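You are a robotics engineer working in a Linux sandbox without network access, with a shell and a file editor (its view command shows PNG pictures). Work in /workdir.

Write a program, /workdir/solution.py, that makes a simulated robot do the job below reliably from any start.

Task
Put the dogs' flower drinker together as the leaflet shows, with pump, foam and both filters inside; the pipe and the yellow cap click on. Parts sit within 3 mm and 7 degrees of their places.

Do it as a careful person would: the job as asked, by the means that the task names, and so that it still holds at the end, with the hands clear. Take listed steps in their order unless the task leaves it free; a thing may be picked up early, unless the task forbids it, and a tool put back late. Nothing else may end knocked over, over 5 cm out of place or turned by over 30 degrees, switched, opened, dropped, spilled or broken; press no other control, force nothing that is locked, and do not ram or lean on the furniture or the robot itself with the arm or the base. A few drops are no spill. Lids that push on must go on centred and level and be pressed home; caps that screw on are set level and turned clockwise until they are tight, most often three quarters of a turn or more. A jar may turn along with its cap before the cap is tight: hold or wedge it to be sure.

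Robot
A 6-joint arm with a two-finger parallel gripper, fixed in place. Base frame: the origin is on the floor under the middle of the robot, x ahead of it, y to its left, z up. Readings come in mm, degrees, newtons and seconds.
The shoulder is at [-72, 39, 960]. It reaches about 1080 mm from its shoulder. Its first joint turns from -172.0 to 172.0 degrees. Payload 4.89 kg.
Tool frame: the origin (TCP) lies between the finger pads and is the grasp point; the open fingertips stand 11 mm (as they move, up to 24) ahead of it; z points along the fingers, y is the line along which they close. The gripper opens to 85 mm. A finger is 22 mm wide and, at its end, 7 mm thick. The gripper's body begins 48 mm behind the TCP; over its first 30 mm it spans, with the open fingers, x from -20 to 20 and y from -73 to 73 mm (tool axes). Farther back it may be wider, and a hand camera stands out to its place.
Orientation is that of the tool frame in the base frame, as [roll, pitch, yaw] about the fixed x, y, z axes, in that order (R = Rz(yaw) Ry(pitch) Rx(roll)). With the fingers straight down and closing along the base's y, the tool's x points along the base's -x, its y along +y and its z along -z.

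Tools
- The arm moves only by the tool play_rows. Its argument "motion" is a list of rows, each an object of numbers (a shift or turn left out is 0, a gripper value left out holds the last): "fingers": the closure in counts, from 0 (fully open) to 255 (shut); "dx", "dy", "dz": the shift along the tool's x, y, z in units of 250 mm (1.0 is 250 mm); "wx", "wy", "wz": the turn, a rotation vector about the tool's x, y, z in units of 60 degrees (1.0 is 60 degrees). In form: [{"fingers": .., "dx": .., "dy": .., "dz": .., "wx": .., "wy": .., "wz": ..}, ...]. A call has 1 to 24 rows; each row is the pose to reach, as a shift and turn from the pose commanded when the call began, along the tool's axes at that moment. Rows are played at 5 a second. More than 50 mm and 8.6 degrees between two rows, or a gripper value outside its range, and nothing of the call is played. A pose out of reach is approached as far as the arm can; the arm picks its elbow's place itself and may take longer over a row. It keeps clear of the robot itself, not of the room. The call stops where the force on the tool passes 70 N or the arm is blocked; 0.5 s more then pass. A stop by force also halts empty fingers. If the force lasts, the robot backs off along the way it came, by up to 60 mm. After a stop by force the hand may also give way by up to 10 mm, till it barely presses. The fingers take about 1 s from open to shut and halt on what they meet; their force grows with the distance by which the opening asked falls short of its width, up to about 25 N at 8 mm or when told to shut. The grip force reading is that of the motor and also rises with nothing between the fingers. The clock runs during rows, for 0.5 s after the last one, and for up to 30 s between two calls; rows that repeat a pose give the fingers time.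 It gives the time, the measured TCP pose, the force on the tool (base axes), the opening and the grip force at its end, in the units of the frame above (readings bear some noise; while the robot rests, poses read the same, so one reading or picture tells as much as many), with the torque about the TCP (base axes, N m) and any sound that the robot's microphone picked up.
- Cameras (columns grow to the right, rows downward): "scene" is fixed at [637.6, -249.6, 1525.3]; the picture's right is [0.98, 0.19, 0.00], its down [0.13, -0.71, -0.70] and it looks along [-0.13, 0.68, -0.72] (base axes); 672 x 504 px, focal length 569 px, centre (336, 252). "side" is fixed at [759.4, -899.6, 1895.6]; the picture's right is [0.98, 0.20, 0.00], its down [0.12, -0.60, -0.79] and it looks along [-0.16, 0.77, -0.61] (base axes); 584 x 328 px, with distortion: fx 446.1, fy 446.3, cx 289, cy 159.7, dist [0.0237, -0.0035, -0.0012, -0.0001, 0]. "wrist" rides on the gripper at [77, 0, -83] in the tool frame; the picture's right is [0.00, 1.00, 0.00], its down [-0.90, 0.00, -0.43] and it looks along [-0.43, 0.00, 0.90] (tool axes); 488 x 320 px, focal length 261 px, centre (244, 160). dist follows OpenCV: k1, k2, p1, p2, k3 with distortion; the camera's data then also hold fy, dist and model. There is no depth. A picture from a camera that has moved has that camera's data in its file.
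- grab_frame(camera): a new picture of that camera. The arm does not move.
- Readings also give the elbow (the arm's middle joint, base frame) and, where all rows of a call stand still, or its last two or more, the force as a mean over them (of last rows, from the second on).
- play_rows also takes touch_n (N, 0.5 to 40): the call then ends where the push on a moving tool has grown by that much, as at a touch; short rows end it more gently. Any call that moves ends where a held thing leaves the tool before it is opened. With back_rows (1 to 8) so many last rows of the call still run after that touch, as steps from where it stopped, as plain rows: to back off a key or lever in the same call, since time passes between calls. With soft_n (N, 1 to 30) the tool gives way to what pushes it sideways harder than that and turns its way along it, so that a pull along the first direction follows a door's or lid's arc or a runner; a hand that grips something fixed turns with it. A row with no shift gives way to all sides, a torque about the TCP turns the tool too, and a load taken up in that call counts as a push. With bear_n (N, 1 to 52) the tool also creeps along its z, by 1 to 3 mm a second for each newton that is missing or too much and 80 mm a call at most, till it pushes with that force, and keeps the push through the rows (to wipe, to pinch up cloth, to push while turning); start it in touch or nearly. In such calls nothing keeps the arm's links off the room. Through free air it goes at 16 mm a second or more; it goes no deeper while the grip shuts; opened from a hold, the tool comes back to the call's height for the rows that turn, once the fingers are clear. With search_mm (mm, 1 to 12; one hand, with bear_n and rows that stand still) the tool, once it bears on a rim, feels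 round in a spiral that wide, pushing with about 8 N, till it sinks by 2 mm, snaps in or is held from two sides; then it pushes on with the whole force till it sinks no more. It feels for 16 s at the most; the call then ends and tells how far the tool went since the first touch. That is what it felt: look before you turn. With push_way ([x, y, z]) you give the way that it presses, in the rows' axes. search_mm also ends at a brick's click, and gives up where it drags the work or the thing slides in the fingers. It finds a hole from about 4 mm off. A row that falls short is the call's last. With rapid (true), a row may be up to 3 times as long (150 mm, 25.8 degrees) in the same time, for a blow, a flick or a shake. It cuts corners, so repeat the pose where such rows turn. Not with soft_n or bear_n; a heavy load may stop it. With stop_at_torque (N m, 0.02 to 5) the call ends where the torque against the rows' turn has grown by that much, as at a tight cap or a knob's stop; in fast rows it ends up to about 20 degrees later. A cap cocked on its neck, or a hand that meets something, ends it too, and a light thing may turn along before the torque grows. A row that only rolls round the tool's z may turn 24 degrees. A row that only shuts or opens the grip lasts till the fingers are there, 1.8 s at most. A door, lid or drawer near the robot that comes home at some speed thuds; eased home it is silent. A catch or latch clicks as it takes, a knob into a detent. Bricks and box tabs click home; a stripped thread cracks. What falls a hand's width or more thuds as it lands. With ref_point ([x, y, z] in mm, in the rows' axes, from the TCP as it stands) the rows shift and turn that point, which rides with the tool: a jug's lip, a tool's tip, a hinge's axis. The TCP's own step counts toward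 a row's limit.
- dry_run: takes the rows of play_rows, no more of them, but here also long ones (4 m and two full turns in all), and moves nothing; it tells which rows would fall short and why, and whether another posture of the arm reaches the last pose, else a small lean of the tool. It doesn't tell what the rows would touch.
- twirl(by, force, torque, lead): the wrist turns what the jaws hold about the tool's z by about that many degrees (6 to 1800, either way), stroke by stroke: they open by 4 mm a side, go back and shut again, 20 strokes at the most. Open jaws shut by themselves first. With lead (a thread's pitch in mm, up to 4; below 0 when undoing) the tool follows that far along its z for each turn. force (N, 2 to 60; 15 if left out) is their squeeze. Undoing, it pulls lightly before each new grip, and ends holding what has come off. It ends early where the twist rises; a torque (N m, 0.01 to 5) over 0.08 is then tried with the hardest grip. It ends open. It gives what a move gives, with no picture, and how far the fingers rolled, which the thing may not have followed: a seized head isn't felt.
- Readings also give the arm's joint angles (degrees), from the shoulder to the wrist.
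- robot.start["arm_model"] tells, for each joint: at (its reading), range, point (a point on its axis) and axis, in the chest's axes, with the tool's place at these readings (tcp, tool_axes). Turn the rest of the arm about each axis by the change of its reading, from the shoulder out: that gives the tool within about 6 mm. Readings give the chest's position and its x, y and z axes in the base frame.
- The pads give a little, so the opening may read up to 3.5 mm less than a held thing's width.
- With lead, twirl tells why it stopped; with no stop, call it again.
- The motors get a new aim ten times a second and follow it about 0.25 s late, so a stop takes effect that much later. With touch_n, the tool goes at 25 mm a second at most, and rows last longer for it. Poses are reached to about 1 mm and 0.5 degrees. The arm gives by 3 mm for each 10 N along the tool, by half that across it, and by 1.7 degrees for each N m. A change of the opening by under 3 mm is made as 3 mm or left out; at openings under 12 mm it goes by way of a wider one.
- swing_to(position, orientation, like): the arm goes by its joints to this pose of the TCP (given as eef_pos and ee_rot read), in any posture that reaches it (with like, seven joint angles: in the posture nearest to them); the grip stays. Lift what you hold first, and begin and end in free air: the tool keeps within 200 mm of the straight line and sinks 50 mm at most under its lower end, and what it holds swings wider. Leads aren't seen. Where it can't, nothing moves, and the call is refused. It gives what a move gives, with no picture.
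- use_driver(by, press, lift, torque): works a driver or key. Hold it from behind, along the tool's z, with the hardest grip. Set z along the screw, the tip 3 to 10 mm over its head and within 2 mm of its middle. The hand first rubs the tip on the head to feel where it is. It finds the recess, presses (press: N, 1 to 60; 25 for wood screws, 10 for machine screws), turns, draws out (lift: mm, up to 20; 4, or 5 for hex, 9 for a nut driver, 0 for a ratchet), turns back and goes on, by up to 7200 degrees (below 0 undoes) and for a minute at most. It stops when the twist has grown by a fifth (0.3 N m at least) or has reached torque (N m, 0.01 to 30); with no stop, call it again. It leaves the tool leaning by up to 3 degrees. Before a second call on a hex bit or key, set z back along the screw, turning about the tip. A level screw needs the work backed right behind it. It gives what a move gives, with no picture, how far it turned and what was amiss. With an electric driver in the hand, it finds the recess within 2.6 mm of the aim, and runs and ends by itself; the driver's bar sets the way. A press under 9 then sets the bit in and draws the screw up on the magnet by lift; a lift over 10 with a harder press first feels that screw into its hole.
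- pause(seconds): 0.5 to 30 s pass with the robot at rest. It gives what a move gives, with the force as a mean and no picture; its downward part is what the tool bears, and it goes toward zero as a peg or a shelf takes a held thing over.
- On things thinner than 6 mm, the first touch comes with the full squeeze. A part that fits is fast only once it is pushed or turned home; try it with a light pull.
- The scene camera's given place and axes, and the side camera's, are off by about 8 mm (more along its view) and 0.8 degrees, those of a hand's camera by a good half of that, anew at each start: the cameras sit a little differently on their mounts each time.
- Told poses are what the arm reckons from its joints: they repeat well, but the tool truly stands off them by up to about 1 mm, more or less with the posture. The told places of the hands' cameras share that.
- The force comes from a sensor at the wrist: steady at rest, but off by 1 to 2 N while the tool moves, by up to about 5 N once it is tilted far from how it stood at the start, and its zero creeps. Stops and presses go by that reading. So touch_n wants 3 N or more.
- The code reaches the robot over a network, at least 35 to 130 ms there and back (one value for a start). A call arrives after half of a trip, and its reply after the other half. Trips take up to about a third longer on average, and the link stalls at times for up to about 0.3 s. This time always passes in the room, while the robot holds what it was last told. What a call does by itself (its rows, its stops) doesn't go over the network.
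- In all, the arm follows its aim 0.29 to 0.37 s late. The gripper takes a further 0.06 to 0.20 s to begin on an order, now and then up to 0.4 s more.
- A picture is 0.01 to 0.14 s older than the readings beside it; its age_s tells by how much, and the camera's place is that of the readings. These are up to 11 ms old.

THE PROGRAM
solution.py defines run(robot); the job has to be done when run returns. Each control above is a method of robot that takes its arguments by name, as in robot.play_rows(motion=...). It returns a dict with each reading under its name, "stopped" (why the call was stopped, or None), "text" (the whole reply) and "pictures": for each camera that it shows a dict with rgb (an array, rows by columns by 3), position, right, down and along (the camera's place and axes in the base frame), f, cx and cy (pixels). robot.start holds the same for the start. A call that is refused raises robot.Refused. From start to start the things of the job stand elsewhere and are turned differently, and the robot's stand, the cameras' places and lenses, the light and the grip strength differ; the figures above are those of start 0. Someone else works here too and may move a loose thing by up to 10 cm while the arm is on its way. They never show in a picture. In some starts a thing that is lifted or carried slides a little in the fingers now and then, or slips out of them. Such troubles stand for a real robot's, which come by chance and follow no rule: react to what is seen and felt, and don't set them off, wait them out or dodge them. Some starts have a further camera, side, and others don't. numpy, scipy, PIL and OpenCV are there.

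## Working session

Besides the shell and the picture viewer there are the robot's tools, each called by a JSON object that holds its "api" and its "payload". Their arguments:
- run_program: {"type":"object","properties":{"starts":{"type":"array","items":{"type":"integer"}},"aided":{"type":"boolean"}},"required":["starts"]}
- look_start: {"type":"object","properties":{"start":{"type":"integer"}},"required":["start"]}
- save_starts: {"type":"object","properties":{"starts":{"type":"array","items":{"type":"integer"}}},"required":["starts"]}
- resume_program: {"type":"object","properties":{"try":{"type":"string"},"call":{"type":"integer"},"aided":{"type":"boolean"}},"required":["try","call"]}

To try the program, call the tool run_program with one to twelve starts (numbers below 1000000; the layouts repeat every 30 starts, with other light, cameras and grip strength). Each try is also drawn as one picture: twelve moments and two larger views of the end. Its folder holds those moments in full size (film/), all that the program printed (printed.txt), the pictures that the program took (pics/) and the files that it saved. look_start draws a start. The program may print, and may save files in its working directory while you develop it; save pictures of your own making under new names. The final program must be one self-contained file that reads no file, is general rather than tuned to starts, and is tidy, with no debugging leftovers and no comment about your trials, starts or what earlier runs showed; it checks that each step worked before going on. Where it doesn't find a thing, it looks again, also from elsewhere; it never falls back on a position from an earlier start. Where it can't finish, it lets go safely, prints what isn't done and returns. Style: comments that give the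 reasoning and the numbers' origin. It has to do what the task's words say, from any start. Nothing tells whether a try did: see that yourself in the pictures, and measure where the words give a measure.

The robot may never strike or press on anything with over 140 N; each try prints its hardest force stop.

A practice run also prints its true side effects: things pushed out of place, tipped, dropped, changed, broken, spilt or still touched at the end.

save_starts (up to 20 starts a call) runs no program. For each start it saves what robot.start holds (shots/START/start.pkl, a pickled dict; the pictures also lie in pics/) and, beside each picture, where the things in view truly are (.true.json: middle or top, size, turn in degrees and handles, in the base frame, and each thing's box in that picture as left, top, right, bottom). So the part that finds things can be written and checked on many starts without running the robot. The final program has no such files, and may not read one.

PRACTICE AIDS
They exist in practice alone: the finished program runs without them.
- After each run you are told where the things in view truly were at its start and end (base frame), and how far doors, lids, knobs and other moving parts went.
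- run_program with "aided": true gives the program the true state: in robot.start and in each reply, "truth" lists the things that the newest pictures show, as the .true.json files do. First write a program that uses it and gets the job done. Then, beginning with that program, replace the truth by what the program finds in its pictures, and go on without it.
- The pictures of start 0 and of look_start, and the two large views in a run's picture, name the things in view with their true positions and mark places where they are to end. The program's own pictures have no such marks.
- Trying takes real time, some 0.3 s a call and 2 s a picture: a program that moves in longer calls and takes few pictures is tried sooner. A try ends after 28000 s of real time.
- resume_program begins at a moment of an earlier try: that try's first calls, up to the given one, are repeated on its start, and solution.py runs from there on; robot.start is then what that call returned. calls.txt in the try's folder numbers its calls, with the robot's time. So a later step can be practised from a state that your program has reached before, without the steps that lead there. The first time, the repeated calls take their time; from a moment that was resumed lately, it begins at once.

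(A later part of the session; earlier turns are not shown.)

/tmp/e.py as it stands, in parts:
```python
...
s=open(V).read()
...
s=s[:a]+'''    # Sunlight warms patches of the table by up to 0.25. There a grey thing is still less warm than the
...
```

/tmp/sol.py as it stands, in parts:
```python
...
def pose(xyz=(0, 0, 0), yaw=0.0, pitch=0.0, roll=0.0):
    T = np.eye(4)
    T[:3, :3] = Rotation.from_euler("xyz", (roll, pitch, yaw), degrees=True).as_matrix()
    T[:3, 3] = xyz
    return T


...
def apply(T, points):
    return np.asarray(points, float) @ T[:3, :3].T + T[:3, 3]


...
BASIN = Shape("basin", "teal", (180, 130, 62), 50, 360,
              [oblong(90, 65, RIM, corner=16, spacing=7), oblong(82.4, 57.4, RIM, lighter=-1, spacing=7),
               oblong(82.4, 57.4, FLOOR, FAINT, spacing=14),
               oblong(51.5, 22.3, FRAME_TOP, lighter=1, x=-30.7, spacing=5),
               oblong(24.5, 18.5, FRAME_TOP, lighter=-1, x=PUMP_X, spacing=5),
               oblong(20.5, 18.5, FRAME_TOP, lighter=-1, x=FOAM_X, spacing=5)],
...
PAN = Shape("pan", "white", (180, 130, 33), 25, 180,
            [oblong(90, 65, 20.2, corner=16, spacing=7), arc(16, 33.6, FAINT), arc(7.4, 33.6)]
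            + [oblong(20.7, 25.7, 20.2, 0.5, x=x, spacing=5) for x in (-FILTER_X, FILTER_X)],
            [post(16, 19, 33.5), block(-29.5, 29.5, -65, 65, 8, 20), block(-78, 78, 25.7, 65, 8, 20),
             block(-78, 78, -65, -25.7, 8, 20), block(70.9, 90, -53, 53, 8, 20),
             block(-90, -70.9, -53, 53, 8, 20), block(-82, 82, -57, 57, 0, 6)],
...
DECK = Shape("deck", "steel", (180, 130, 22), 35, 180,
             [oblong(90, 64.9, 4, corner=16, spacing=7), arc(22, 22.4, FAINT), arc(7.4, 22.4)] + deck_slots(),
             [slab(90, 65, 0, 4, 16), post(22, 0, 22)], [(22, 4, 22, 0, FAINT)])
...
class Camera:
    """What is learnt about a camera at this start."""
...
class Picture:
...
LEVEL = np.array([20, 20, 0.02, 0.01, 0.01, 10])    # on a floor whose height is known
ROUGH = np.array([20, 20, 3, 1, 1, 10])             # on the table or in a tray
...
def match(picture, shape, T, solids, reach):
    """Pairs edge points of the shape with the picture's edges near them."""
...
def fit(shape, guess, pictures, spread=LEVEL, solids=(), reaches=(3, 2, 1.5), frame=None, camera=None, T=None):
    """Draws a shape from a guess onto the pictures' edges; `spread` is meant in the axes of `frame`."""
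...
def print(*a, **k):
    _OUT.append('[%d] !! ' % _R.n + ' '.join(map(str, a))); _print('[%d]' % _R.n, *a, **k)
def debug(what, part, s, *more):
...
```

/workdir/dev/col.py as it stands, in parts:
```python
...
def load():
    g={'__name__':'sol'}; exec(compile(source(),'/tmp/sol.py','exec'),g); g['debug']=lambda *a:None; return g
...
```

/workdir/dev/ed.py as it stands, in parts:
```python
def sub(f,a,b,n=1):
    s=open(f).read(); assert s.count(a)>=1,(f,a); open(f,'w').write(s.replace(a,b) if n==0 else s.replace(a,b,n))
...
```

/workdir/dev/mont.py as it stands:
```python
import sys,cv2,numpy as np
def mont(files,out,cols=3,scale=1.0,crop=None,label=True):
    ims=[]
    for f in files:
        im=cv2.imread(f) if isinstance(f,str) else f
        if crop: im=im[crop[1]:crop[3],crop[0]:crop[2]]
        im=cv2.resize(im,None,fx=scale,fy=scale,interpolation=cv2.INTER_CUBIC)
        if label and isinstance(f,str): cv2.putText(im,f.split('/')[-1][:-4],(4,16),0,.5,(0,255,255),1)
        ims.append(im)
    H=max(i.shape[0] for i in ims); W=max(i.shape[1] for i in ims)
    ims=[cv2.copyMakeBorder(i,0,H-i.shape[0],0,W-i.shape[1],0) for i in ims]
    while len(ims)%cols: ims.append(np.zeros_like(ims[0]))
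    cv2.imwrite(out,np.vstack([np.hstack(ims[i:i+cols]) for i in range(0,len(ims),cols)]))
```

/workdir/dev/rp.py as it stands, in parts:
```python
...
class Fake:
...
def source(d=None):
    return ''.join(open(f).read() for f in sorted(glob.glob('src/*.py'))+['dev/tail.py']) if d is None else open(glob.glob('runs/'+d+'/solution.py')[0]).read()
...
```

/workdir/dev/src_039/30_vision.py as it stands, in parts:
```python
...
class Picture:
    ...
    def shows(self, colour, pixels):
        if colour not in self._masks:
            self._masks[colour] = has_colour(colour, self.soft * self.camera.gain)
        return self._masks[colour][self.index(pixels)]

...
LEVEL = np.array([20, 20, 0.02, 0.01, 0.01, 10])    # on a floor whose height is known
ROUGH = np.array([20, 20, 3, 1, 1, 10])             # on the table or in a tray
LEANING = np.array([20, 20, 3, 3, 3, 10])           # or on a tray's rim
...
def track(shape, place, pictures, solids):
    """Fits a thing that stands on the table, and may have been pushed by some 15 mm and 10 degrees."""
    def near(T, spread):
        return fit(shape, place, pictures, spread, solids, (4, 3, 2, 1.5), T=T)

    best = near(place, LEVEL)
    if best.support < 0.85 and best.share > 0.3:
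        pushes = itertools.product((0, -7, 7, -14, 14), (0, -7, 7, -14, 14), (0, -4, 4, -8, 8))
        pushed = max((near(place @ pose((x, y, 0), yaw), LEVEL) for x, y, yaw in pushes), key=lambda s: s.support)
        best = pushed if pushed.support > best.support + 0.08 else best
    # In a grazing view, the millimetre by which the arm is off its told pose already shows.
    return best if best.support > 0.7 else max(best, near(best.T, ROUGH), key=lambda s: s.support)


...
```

View /workdir/v/f107.png

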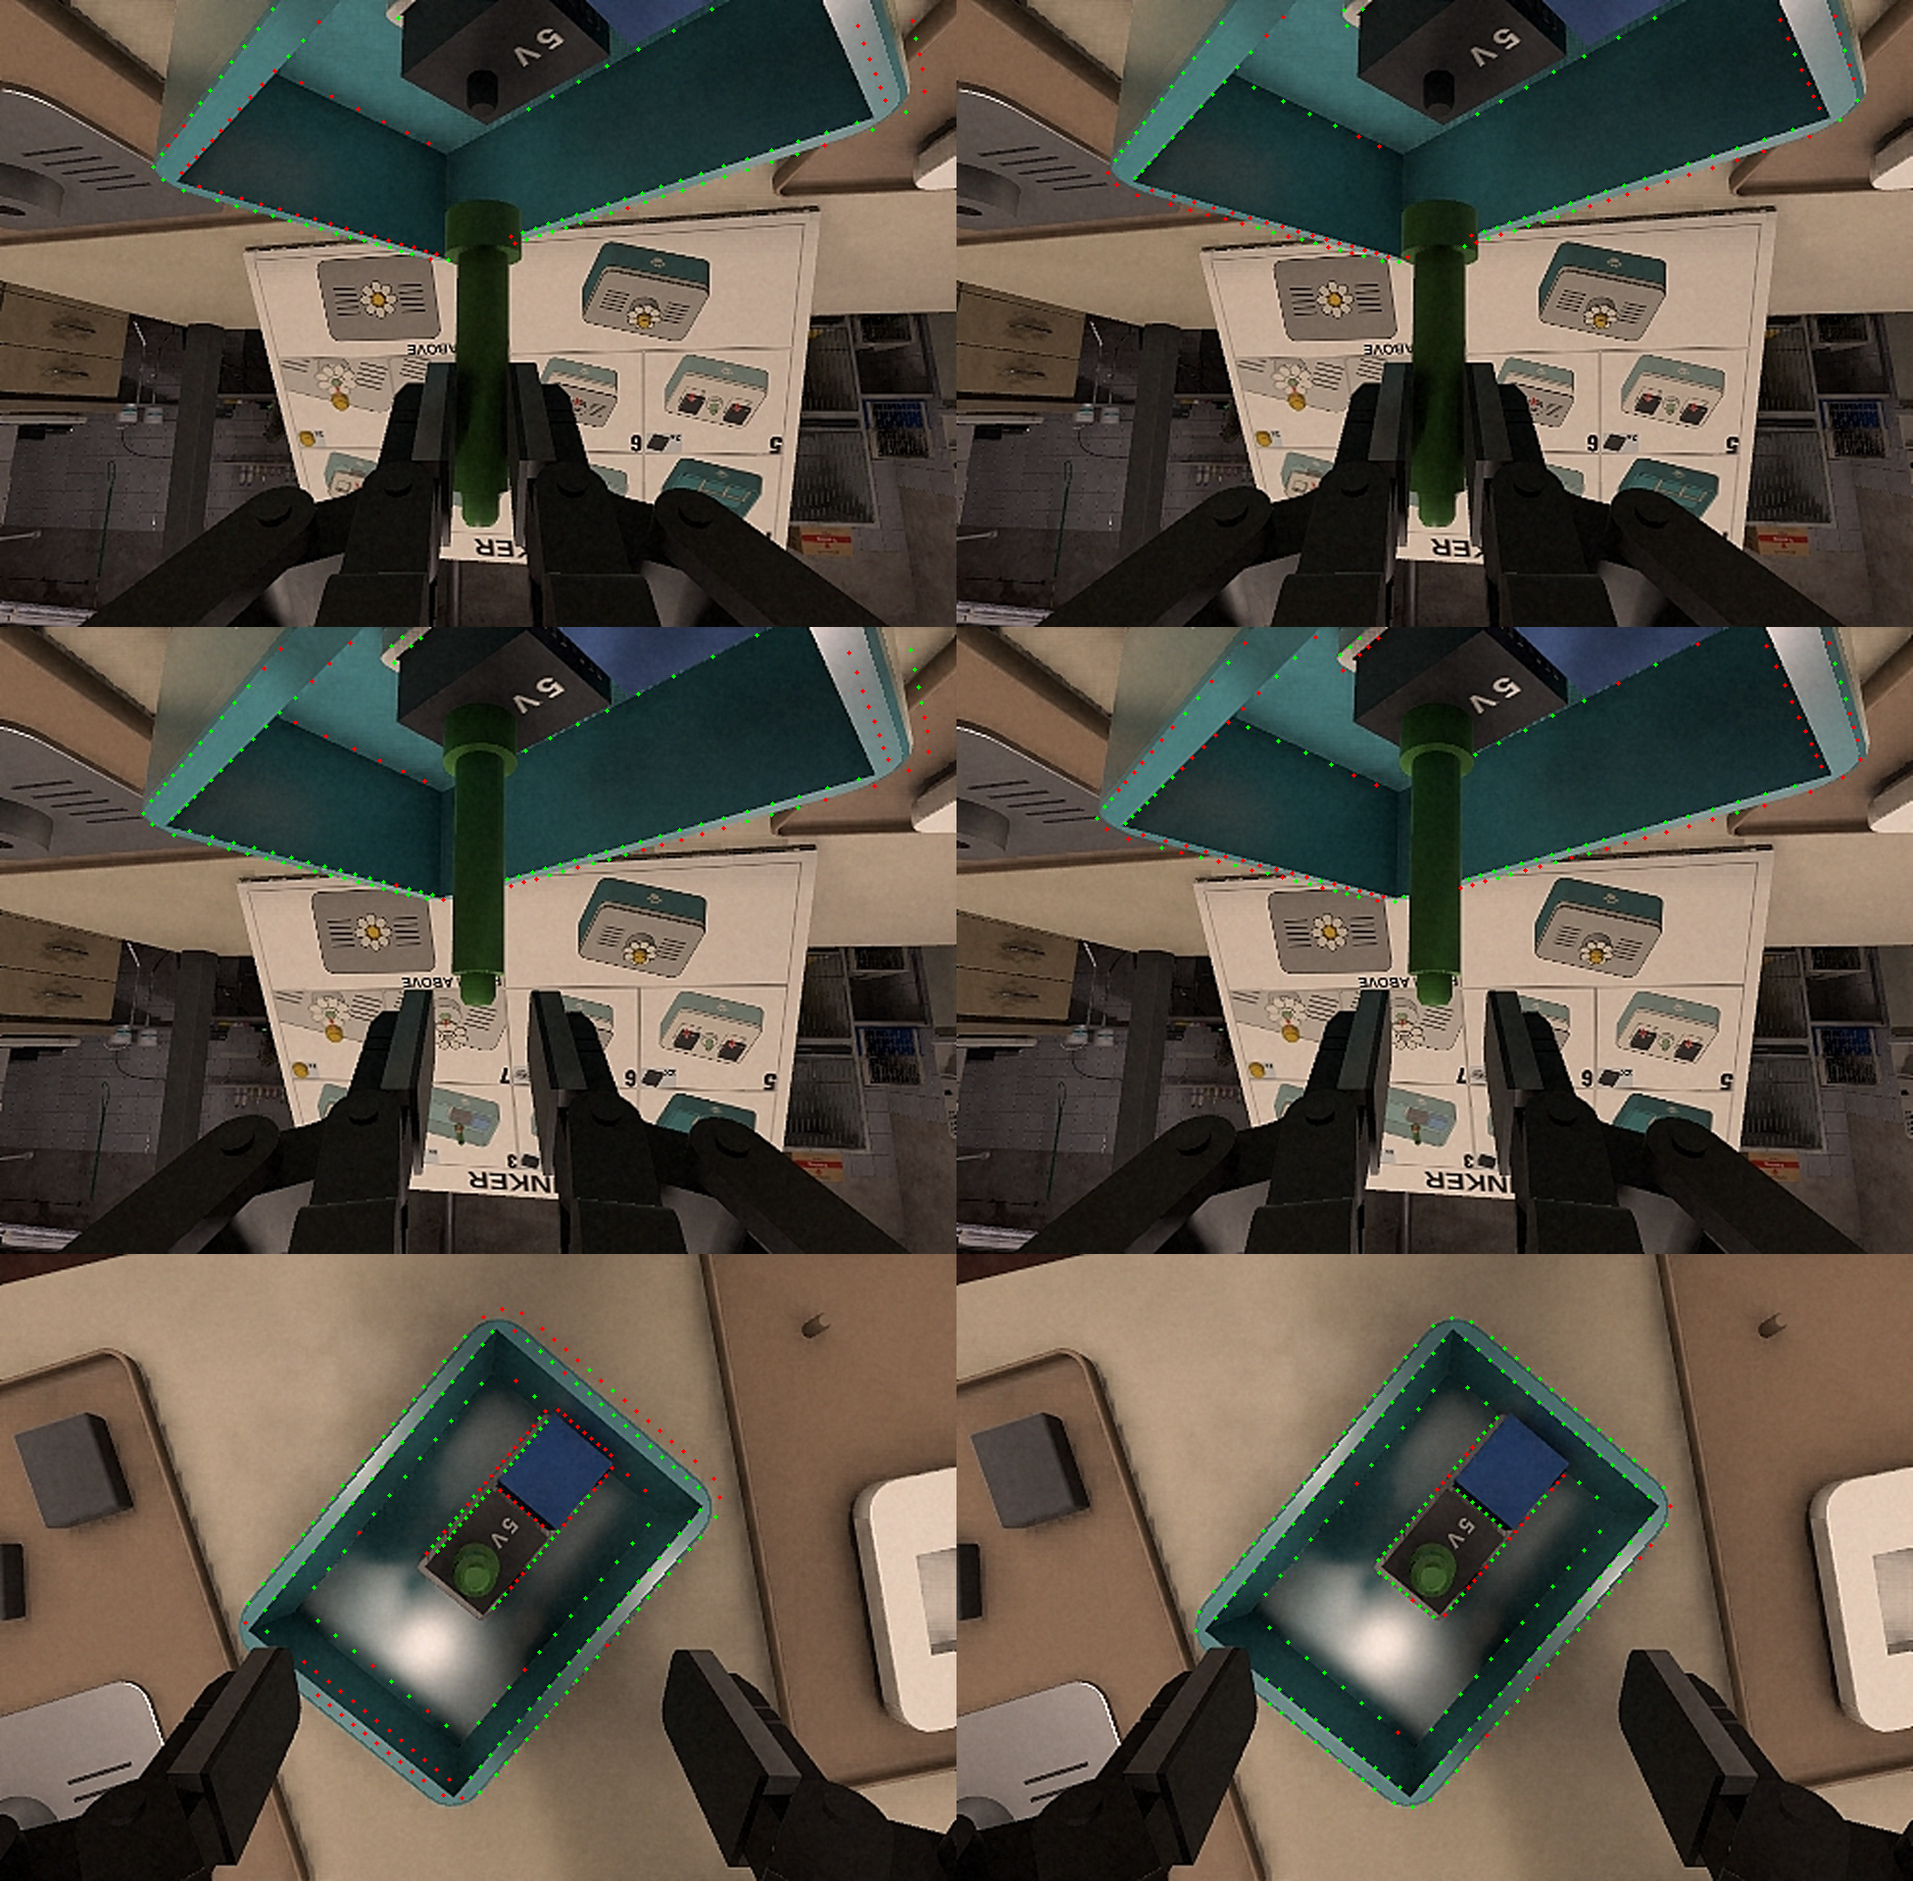

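```bash
cd /workdir; export OMP_NUM_THREADS=1; python3 - <<'E'
import glob,re,numpy as np
rows=[]
for f in sorted(glob.glob('runs/0[34][2349]_start*/debug.txt')):
    if f[5:8] not in ('033','034','039','042'): continue
    last=''
    for l in open(f):
        m=re.match(r'\[(\d+)\] follow (\w+) m\S+ s(\S+) c\S+ v(\S+) at \[.*?\] err \[(.*?)\]',l)
        if m and float(m[4])>.3 and float(m[3])>.55:
            e=np.hypot(*np.array(m[5].split(),float)[:2]); rows.append((e,f[5:17],m[1],m[2],m[3],m[4],last))
        last=' '.join(l.split()[1:4])
e=np.array([r[0] for r in rows]); print(len(e),np.percentile(e,[50,90,99]))
for r in sorted(rows)[::-1][:16]: print('%.1f'%r[0],*r[1:])
E
cat > /tmp/grab_track.py <<'E'
import sys,pickle,io,contextlib; sys.path[:0]=['dev']
from rp import *
import rp
d=sys.argv[1]
g={'__name__':'sol'}; exec(compile(source(d),'/tmp/s.py','exec'),g)
cases=[]; old=g['track']
def track(shape,place,pictures,solids):
    R=g['_R']; t=[t for t in R.truth or [] if g['_NAMES'].get(t['name']) is shape]
    cases.append(dict(run=d,n=R.n,shape=shape.name,place=place,solids=list(solids),truth=t[0] if t else None,ctx=g['_OUT'][-1].split()[1:4],
      pics=[dict(rgb=p.rgb.astype(np.uint8),told=p.told,corr=p.camera.correction.copy(),gain=p.camera.gain.copy(),fingers=p.fingers,f=p.f,centre=p.centre) for p in pictures]))
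    return old(shape,place,pictures,solids)
g['track']=track; g['_R']=g['_Logger'](Fake(d))
with contextlib.redirect_stdout(io.StringIO()):
    try: g['_run'](g['_R'])
    except BaseException as e: pass
pickle.dump(cases,open('/tmp/track_%s.pkl'%d,'wb')); print(d,len(cases))
E
(ls runs | grep '^039\|^042' | xargs -P2 -n1 python3 /tmp/grab_track.py > /tmp/grab_track.log 2>&1 &) ; sleep 560; cat /tmp/grab_track.log
```

```text
669 [1.11803399 1.80277564 2.43363595]
5.0 042_start107 117 basin 0.71 0.78 push pipe [
4.3 042_start107 104 basin 0.81 0.42 held slid pipe
3.8 033_start223 72 basin 0.78 0.48 held slid pipe
3.0 042_start106 85 basin 0.88 0.50 held slid pipe
2.8 034_start64/ 30 basin 0.83 0.31 held slid foam
2.5 039_start83/ 38 basin 0.89 0.78 down foam [
2.5 042_start96/ 111 pan 0.81 0.51 held slid filter
2.4 042_start98/ 94 basin 0.88 0.53 held slid pipe
2.3 042_start103 45 basin 0.90 0.77 down foam [
2.3 042_start96/ 30 basin 0.86 0.34 held slid foam
2.2 034_start66/ 30 basin 0.76 0.32 held slid foam
2.2 033_start52/ 82 basin 0.72 0.46 held slid pipe
2.2 033_start223 156 pan 0.89 0.88 down filter [-0.2
2.2 039_start83/ 29 basin 0.91 0.34 held slid foam
2.2 042_start106 93 basin 0.86 0.75 down pipe [-1.1
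2.2 034_start57/ 115 pan 0.97 0.50 held slid filter
039_start73 19
039_start72 19
039_start75 17
039_start74 21
039_start76 17
039_start77 17
039_start78 17
039_start79 17
039_start80 19
039_start81 17
039_start82 17
039_start83 17
042_start100 17
042_start101 18
042_start102 19
```

```bash
cd /workdir; export OMP_NUM_THREADS=1; while pgrep -f grab_track.py >/dev/null; do sleep 5; done; for d in 033_start223 033_start52 034_start64 034_start66; do echo $d; done | xargs -P2 -n1 python3 /tmp/grab_track.py; wc -l /tmp/grab_track.log
```

```text
033_start52 17
033_start223 18
034_start64 19
034_start66 17
24 /tmp/grab_track.log
```

```bash
cd /workdir; export OMP_NUM_THREADS=1; cat > dev/ev_track.py <<'E'
import sys,pickle,glob; sys.path[:0]=['dev']
from rp import *
from multiprocessing import Pool
g={'__name__':'sol'}; exec(compile(source(),'/tmp/s.py','exec'),g); globals().update({k:v for k,v in g.items() if not k.startswith('__') and k!='print'})
SH={'basin':BASIN,'pan':PAN,'deck':DECK}
def pic(d):
    c=Camera(); c.correction=d['corr']; c.gain=d['gain']; T=d['told']
    return Picture(dict(rgb=d['rgb'],f=d['f'],cx=d['centre'][0]+.5,cy=d['centre'][1]+.5,position=T[:3,3],right=T[:3,0],down=T[:3,1],along=T[:3,2]),c,d['fingers'])
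def variant(spread,rough=True):
    def track(shape, place, pictures, solids):
        def near(T, spread): return fit(shape, place, pictures, spread, solids, (4, 3, 2, 1.5), T=T)
        best = near(place, spread)
        if best.support < 0.85 and best.share > 0.3:
            pushes = itertools.product((0, -7, 7, -14, 14), (0, -7, 7, -14, 14), (0, -4, 4, -8, 8))
            pushed = max((near(place @ pose((x, y, 0), yaw), spread) for x, y, yaw in pushes), key=lambda s: s.support)
            best = pushed if pushed.support > best.support + 0.08 else best
        return best if best.support > 0.7 or not rough else max(best, near(best.T, ROUGH), key=lambda s: s.support)
    return track
V={'old':variant(LEVEL),'z1':variant(np.array([20,20,1,.01,.01,10]),False),'z.3':variant(np.array([20,20,.3,.01,.01,10]),False),'z1t':variant(np.array([20,20,1,.15,.15,10]),False)}
def one(f):
    out=[]
    for c in pickle.load(open(f,'rb')):
        if c['truth'] is None: continue
        P=[pic(d) for d in c['pics']]; sh=SH[c['shape']]; r={}
        for k,v in V.items():
            s=v(sh,c['place'],P,c['solids']); r[k]=(*(apply(s.T,sh.middle)-c['truth']['centre']),s.support,s.share)
        out.append((c['run'],c['n'],c['shape'],len(P),' '.join(c['ctx']),r))
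    return out
if __name__=='__main__':
    with Pool(2) as p: R=sum(p.map(one,sorted(glob.glob('/tmp/track_*.pkl')),1),[])
    pickle.dump(R,open('/tmp/ev_track.res','wb'))
E
time python3 dev/ev_track.py; cat > /tmp/evs.py <<'E'
import pickle,numpy as np
R=[r for r in pickle.load(open('/tmp/ev_track.res','rb')) if r[5]['old'][4]>.3 and max(v[3] for v in r[5].values())>.55]
for name,sel in (('single',lambda r:r[3]==1 and 'pipe' not in r[4]),('pipe',lambda r:'pipe' in r[4]),('multi',lambda r:r[3]>1 and 'pipe' not in r[4])):
    S=[r for r in R if sel(r)]
    for k in R[0][5]:
        e=np.array([np.hypot(*r[5][k][:2]) for r in S]); s=np.array([r[5][k][3] for r in S])
        print(name,len(S),k,'rms %.2f'%np.sqrt((e**2).mean()),'p90 %.2f max %.2f'%(np.percentile(e,90),e.max()),'support mean %.2f min %.2f'%(s.mean(),s.min()))
for r in sorted(R,key=lambda r:-max(np.hypot(*v[:2]) for v in r[5].values()))[:14]: print(*r[:5],' | '.join('%s %.1f z%.1f s%.2f'%(k,np.hypot(*v[:2]),v[2],v[3]) for k,v in r[5].items()))
E
python3 /tmp/evs.py
```

```text
single 170 old rms 1.30 p90 1.84 max 2.79 support mean 0.93 min 0.73
single 170 z1 rms 1.29 p90 1.82 max 2.73 support mean 0.94 min 0.72
single 170 z.3 rms 1.29 p90 1.81 max 2.78 support mean 0.94 min 0.72
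single 170 z1t rms 1.29 p90 1.83 max 2.71 support mean 0.94 min 0.72
pipe 63 old rms 1.67 p90 2.13 max 5.03 support mean 0.83 min 0.70
pipe 63 z1 rms 1.38 p90 1.96 max 2.60 support mean 0.87 min 0.70
pipe 63 z.3 rms 1.40 p90 1.91 max 2.99 support mean 0.87 min 0.70
pipe 63 z1t rms 1.37 p90 1.95 max 2.52 support mean 0.87 min 0.71
multi 202 old rms 1.27 p90 1.76 max 2.49 support mean 0.93 min 0.75
multi 202 z1 rms 1.27 p90 1.75 max 2.47 support mean 0.93 min 0.74
multi 202 z.3 rms 1.27 p90 1.75 max 2.47 support mean 0.93 min 0.74
multi 202 z1t rms 1.26 p90 1.74 max 2.48 support mean 0.94 min 0.75
042_start107 117 basin 2 push pipe [ old 5.0 z-0.2 s0.71 | z1 0.7 z-0.6 s0.79 | z.3 0.7 z-0.6 s0.79 | z1t 0.7 z-0.7 s0.81
042_start107 104 basin 1 held slid pipe old 4.3 z-0.2 s0.81 | z1 1.6 z-0.9 s0.91 | z.3 1.7 z-0.7 s0.92 | z1t 1.6 z-0.9 s0.95
033_start223 72 basin 1 held slid pipe old 3.8 z-0.2 s0.78 | z1 2.6 z-0.9 s0.97 | z.3 3.0 z-0.7 s0.95 | z1t 2.5 z-0.9 s0.97
042_start106 85 basin 1 held slid pipe old 3.1 z-0.5 s0.88 | z1 2.2 z-0.9 s0.98 | z.3 2.4 z-0.8 s0.98 | z1t 2.1 z-1.0 s0.98
034_start64 30 basin 1 held slid foam old 2.8 z0.3 s0.83 | z1 2.7 z0.4 s0.83 | z.3 2.8 z0.3 s0.83 | z1t 2.7 z0.4 s0.83
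039_start83 38 basin 3 down foam [ old 2.5 z0.2 s0.89 | z1 2.5 z0.4 s0.90 | z.3 2.5 z0.4 s0.90 | z1t 2.5 z0.4 s0.92
042_start96 111 pan 1 held slid filter old 2.4 z0.0 s0.81 | z1 1.0 z1.0 s0.90 | z.3 1.2 z0.3 s0.84 | z1t 1.1 z0.8 s0.94
042_start98 94 basin 1 held slid pipe old 2.4 z-0.4 s0.88 | z1 2.3 z-0.6 s0.88 | z.3 2.3 z-0.6 s0.87 | z1t 2.3 z-0.6 s0.88
042_start103 45 basin 3 down foam [ old 2.3 z0.3 s0.90 | z1 2.3 z0.4 s0.91 | z.3 2.3 z0.4 s0.91 | z1t 2.4 z0.5 s0.91
042_start96 30 basin 1 held slid foam old 2.3 z-0.5 s0.86 | z1 2.3 z-0.5 s0.86 | z.3 2.3 z-0.5 s0.86 | z1t 2.3 z-0.5 s0.86
034_start66 30 basin 1 held slid foam old 2.2 z-0.2 s0.76 | z1 2.3 z-0.4 s0.76 | z.3 2.3 z-0.2 s0.76 | z1t 2.3 z-0.4 s0.76
039_start83 29 basin 1 held slid foam old 2.2 z0.2 s0.91 | z1 2.3 z0.1 s0.91 | z.3 2.2 z0.2 s0.91 | z1t 2.2 z0.1 s0.91
039_start78 70 basin 1 held slid pipe old 2.1 z-0.8 s0.74 | z1 2.2 z-0.8 s0.74 | z.3 2.2 z-0.8 s0.74 | z1t 2.2 z-0.8 s0.74
033_start223 147 pan 1 held slid filter old 2.2 z0.3 s0.98 | z1 2.2 z0.4 s0.98 | z.3 2.2 z0.4 s0.98 | z1t 2.2 z0.4 s0.98
real	8m37.399s
user	16m51.490s
sys	0m1.260s
```

```bash
cd /workdir; python3 - <<'E'
import sys; sys.path[:0]=['dev']
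from ed import *
sub(V,'''    def near(T, spread):
        return fit(shape, place, pictures, spread, solids, (4, 3, 2, 1.5), T=T)

    best = near(place, LEVEL)
''','''    def near(T):
        return fit(shape, place, pictures, GRAZED, solids, (4, 3, 2, 1.5), T=T)

    best = near(place)
''')
sub(V,"near(place @ pose((x, y, 0), yaw), LEVEL) for","near(place @ pose((x, y, 0), yaw)) for")
sub(V,'''    # In a grazing view, the millimetre by which the arm is off its told pose already shows.
    return best if best.support > 0.7 else max(best, near(best.T, ROUGH), key=lambda s: s.support)
''','''    return best
''')
sub(V,'''ROUGH = np.array''','''GRAZED = np.array([20, 20, 1, 0.15, 0.15, 10])      # there, in a view so flat that the arm's own 1 mm shows
ROUGH = np.array''')
E
sed -n '/^# How far a thing may be/,/^MOUNT/p;/^def track/,/^def coloured/p' src/30_vision.py; sh dev/build.sh
```

```text
# How far a thing may be from a guess of its pose: shifts (mm) and turns (degrees) about x, y, z.
LEVEL = np.array([20, 20, 0.02, 0.01, 0.01, 10])    # on a floor whose height is known
GRAZED = np.array([20, 20, 1, 0.15, 0.15, 10])      # there, in a view so flat that the arm's own 1 mm shows
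ROUGH = np.array([20, 20, 3, 1, 1, 10])             # on the table or in a tray
LEANING = np.array([20, 20, 3, 3, 3, 10])           # or on a tray's rim
LOOSE = np.array([20, 20, 10, 10, 10, 10])          # or anyhow
MOUNT = np.array([6, 6, 6, 0.6, 0.6, 0.6])          # the task's figures for a camera's mount
def track(shape, place, pictures, solids):
    """Fits a thing that stands on the table, and may have been pushed by some 15 mm and 10 degrees."""
    def near(T):
        return fit(shape, place, pictures, GRAZED, solids, (4, 3, 2, 1.5), T=T)

    best = near(place)
    if best.support < 0.85 and best.share > 0.3:
        pushes = itertools.product((0, -7, 7, -14, 14), (0, -7, 7, -14, 14), (0, -4, 4, -8, 8))
        pushed = max((near(place @ pose((x, y, 0), yaw)) for x, y, yaw in pushes), key=lambda s: s.support)
        best = pushed if pushed.support > best.support + 0.08 else best
    return best


def coloured(picture, shape, middles):
```

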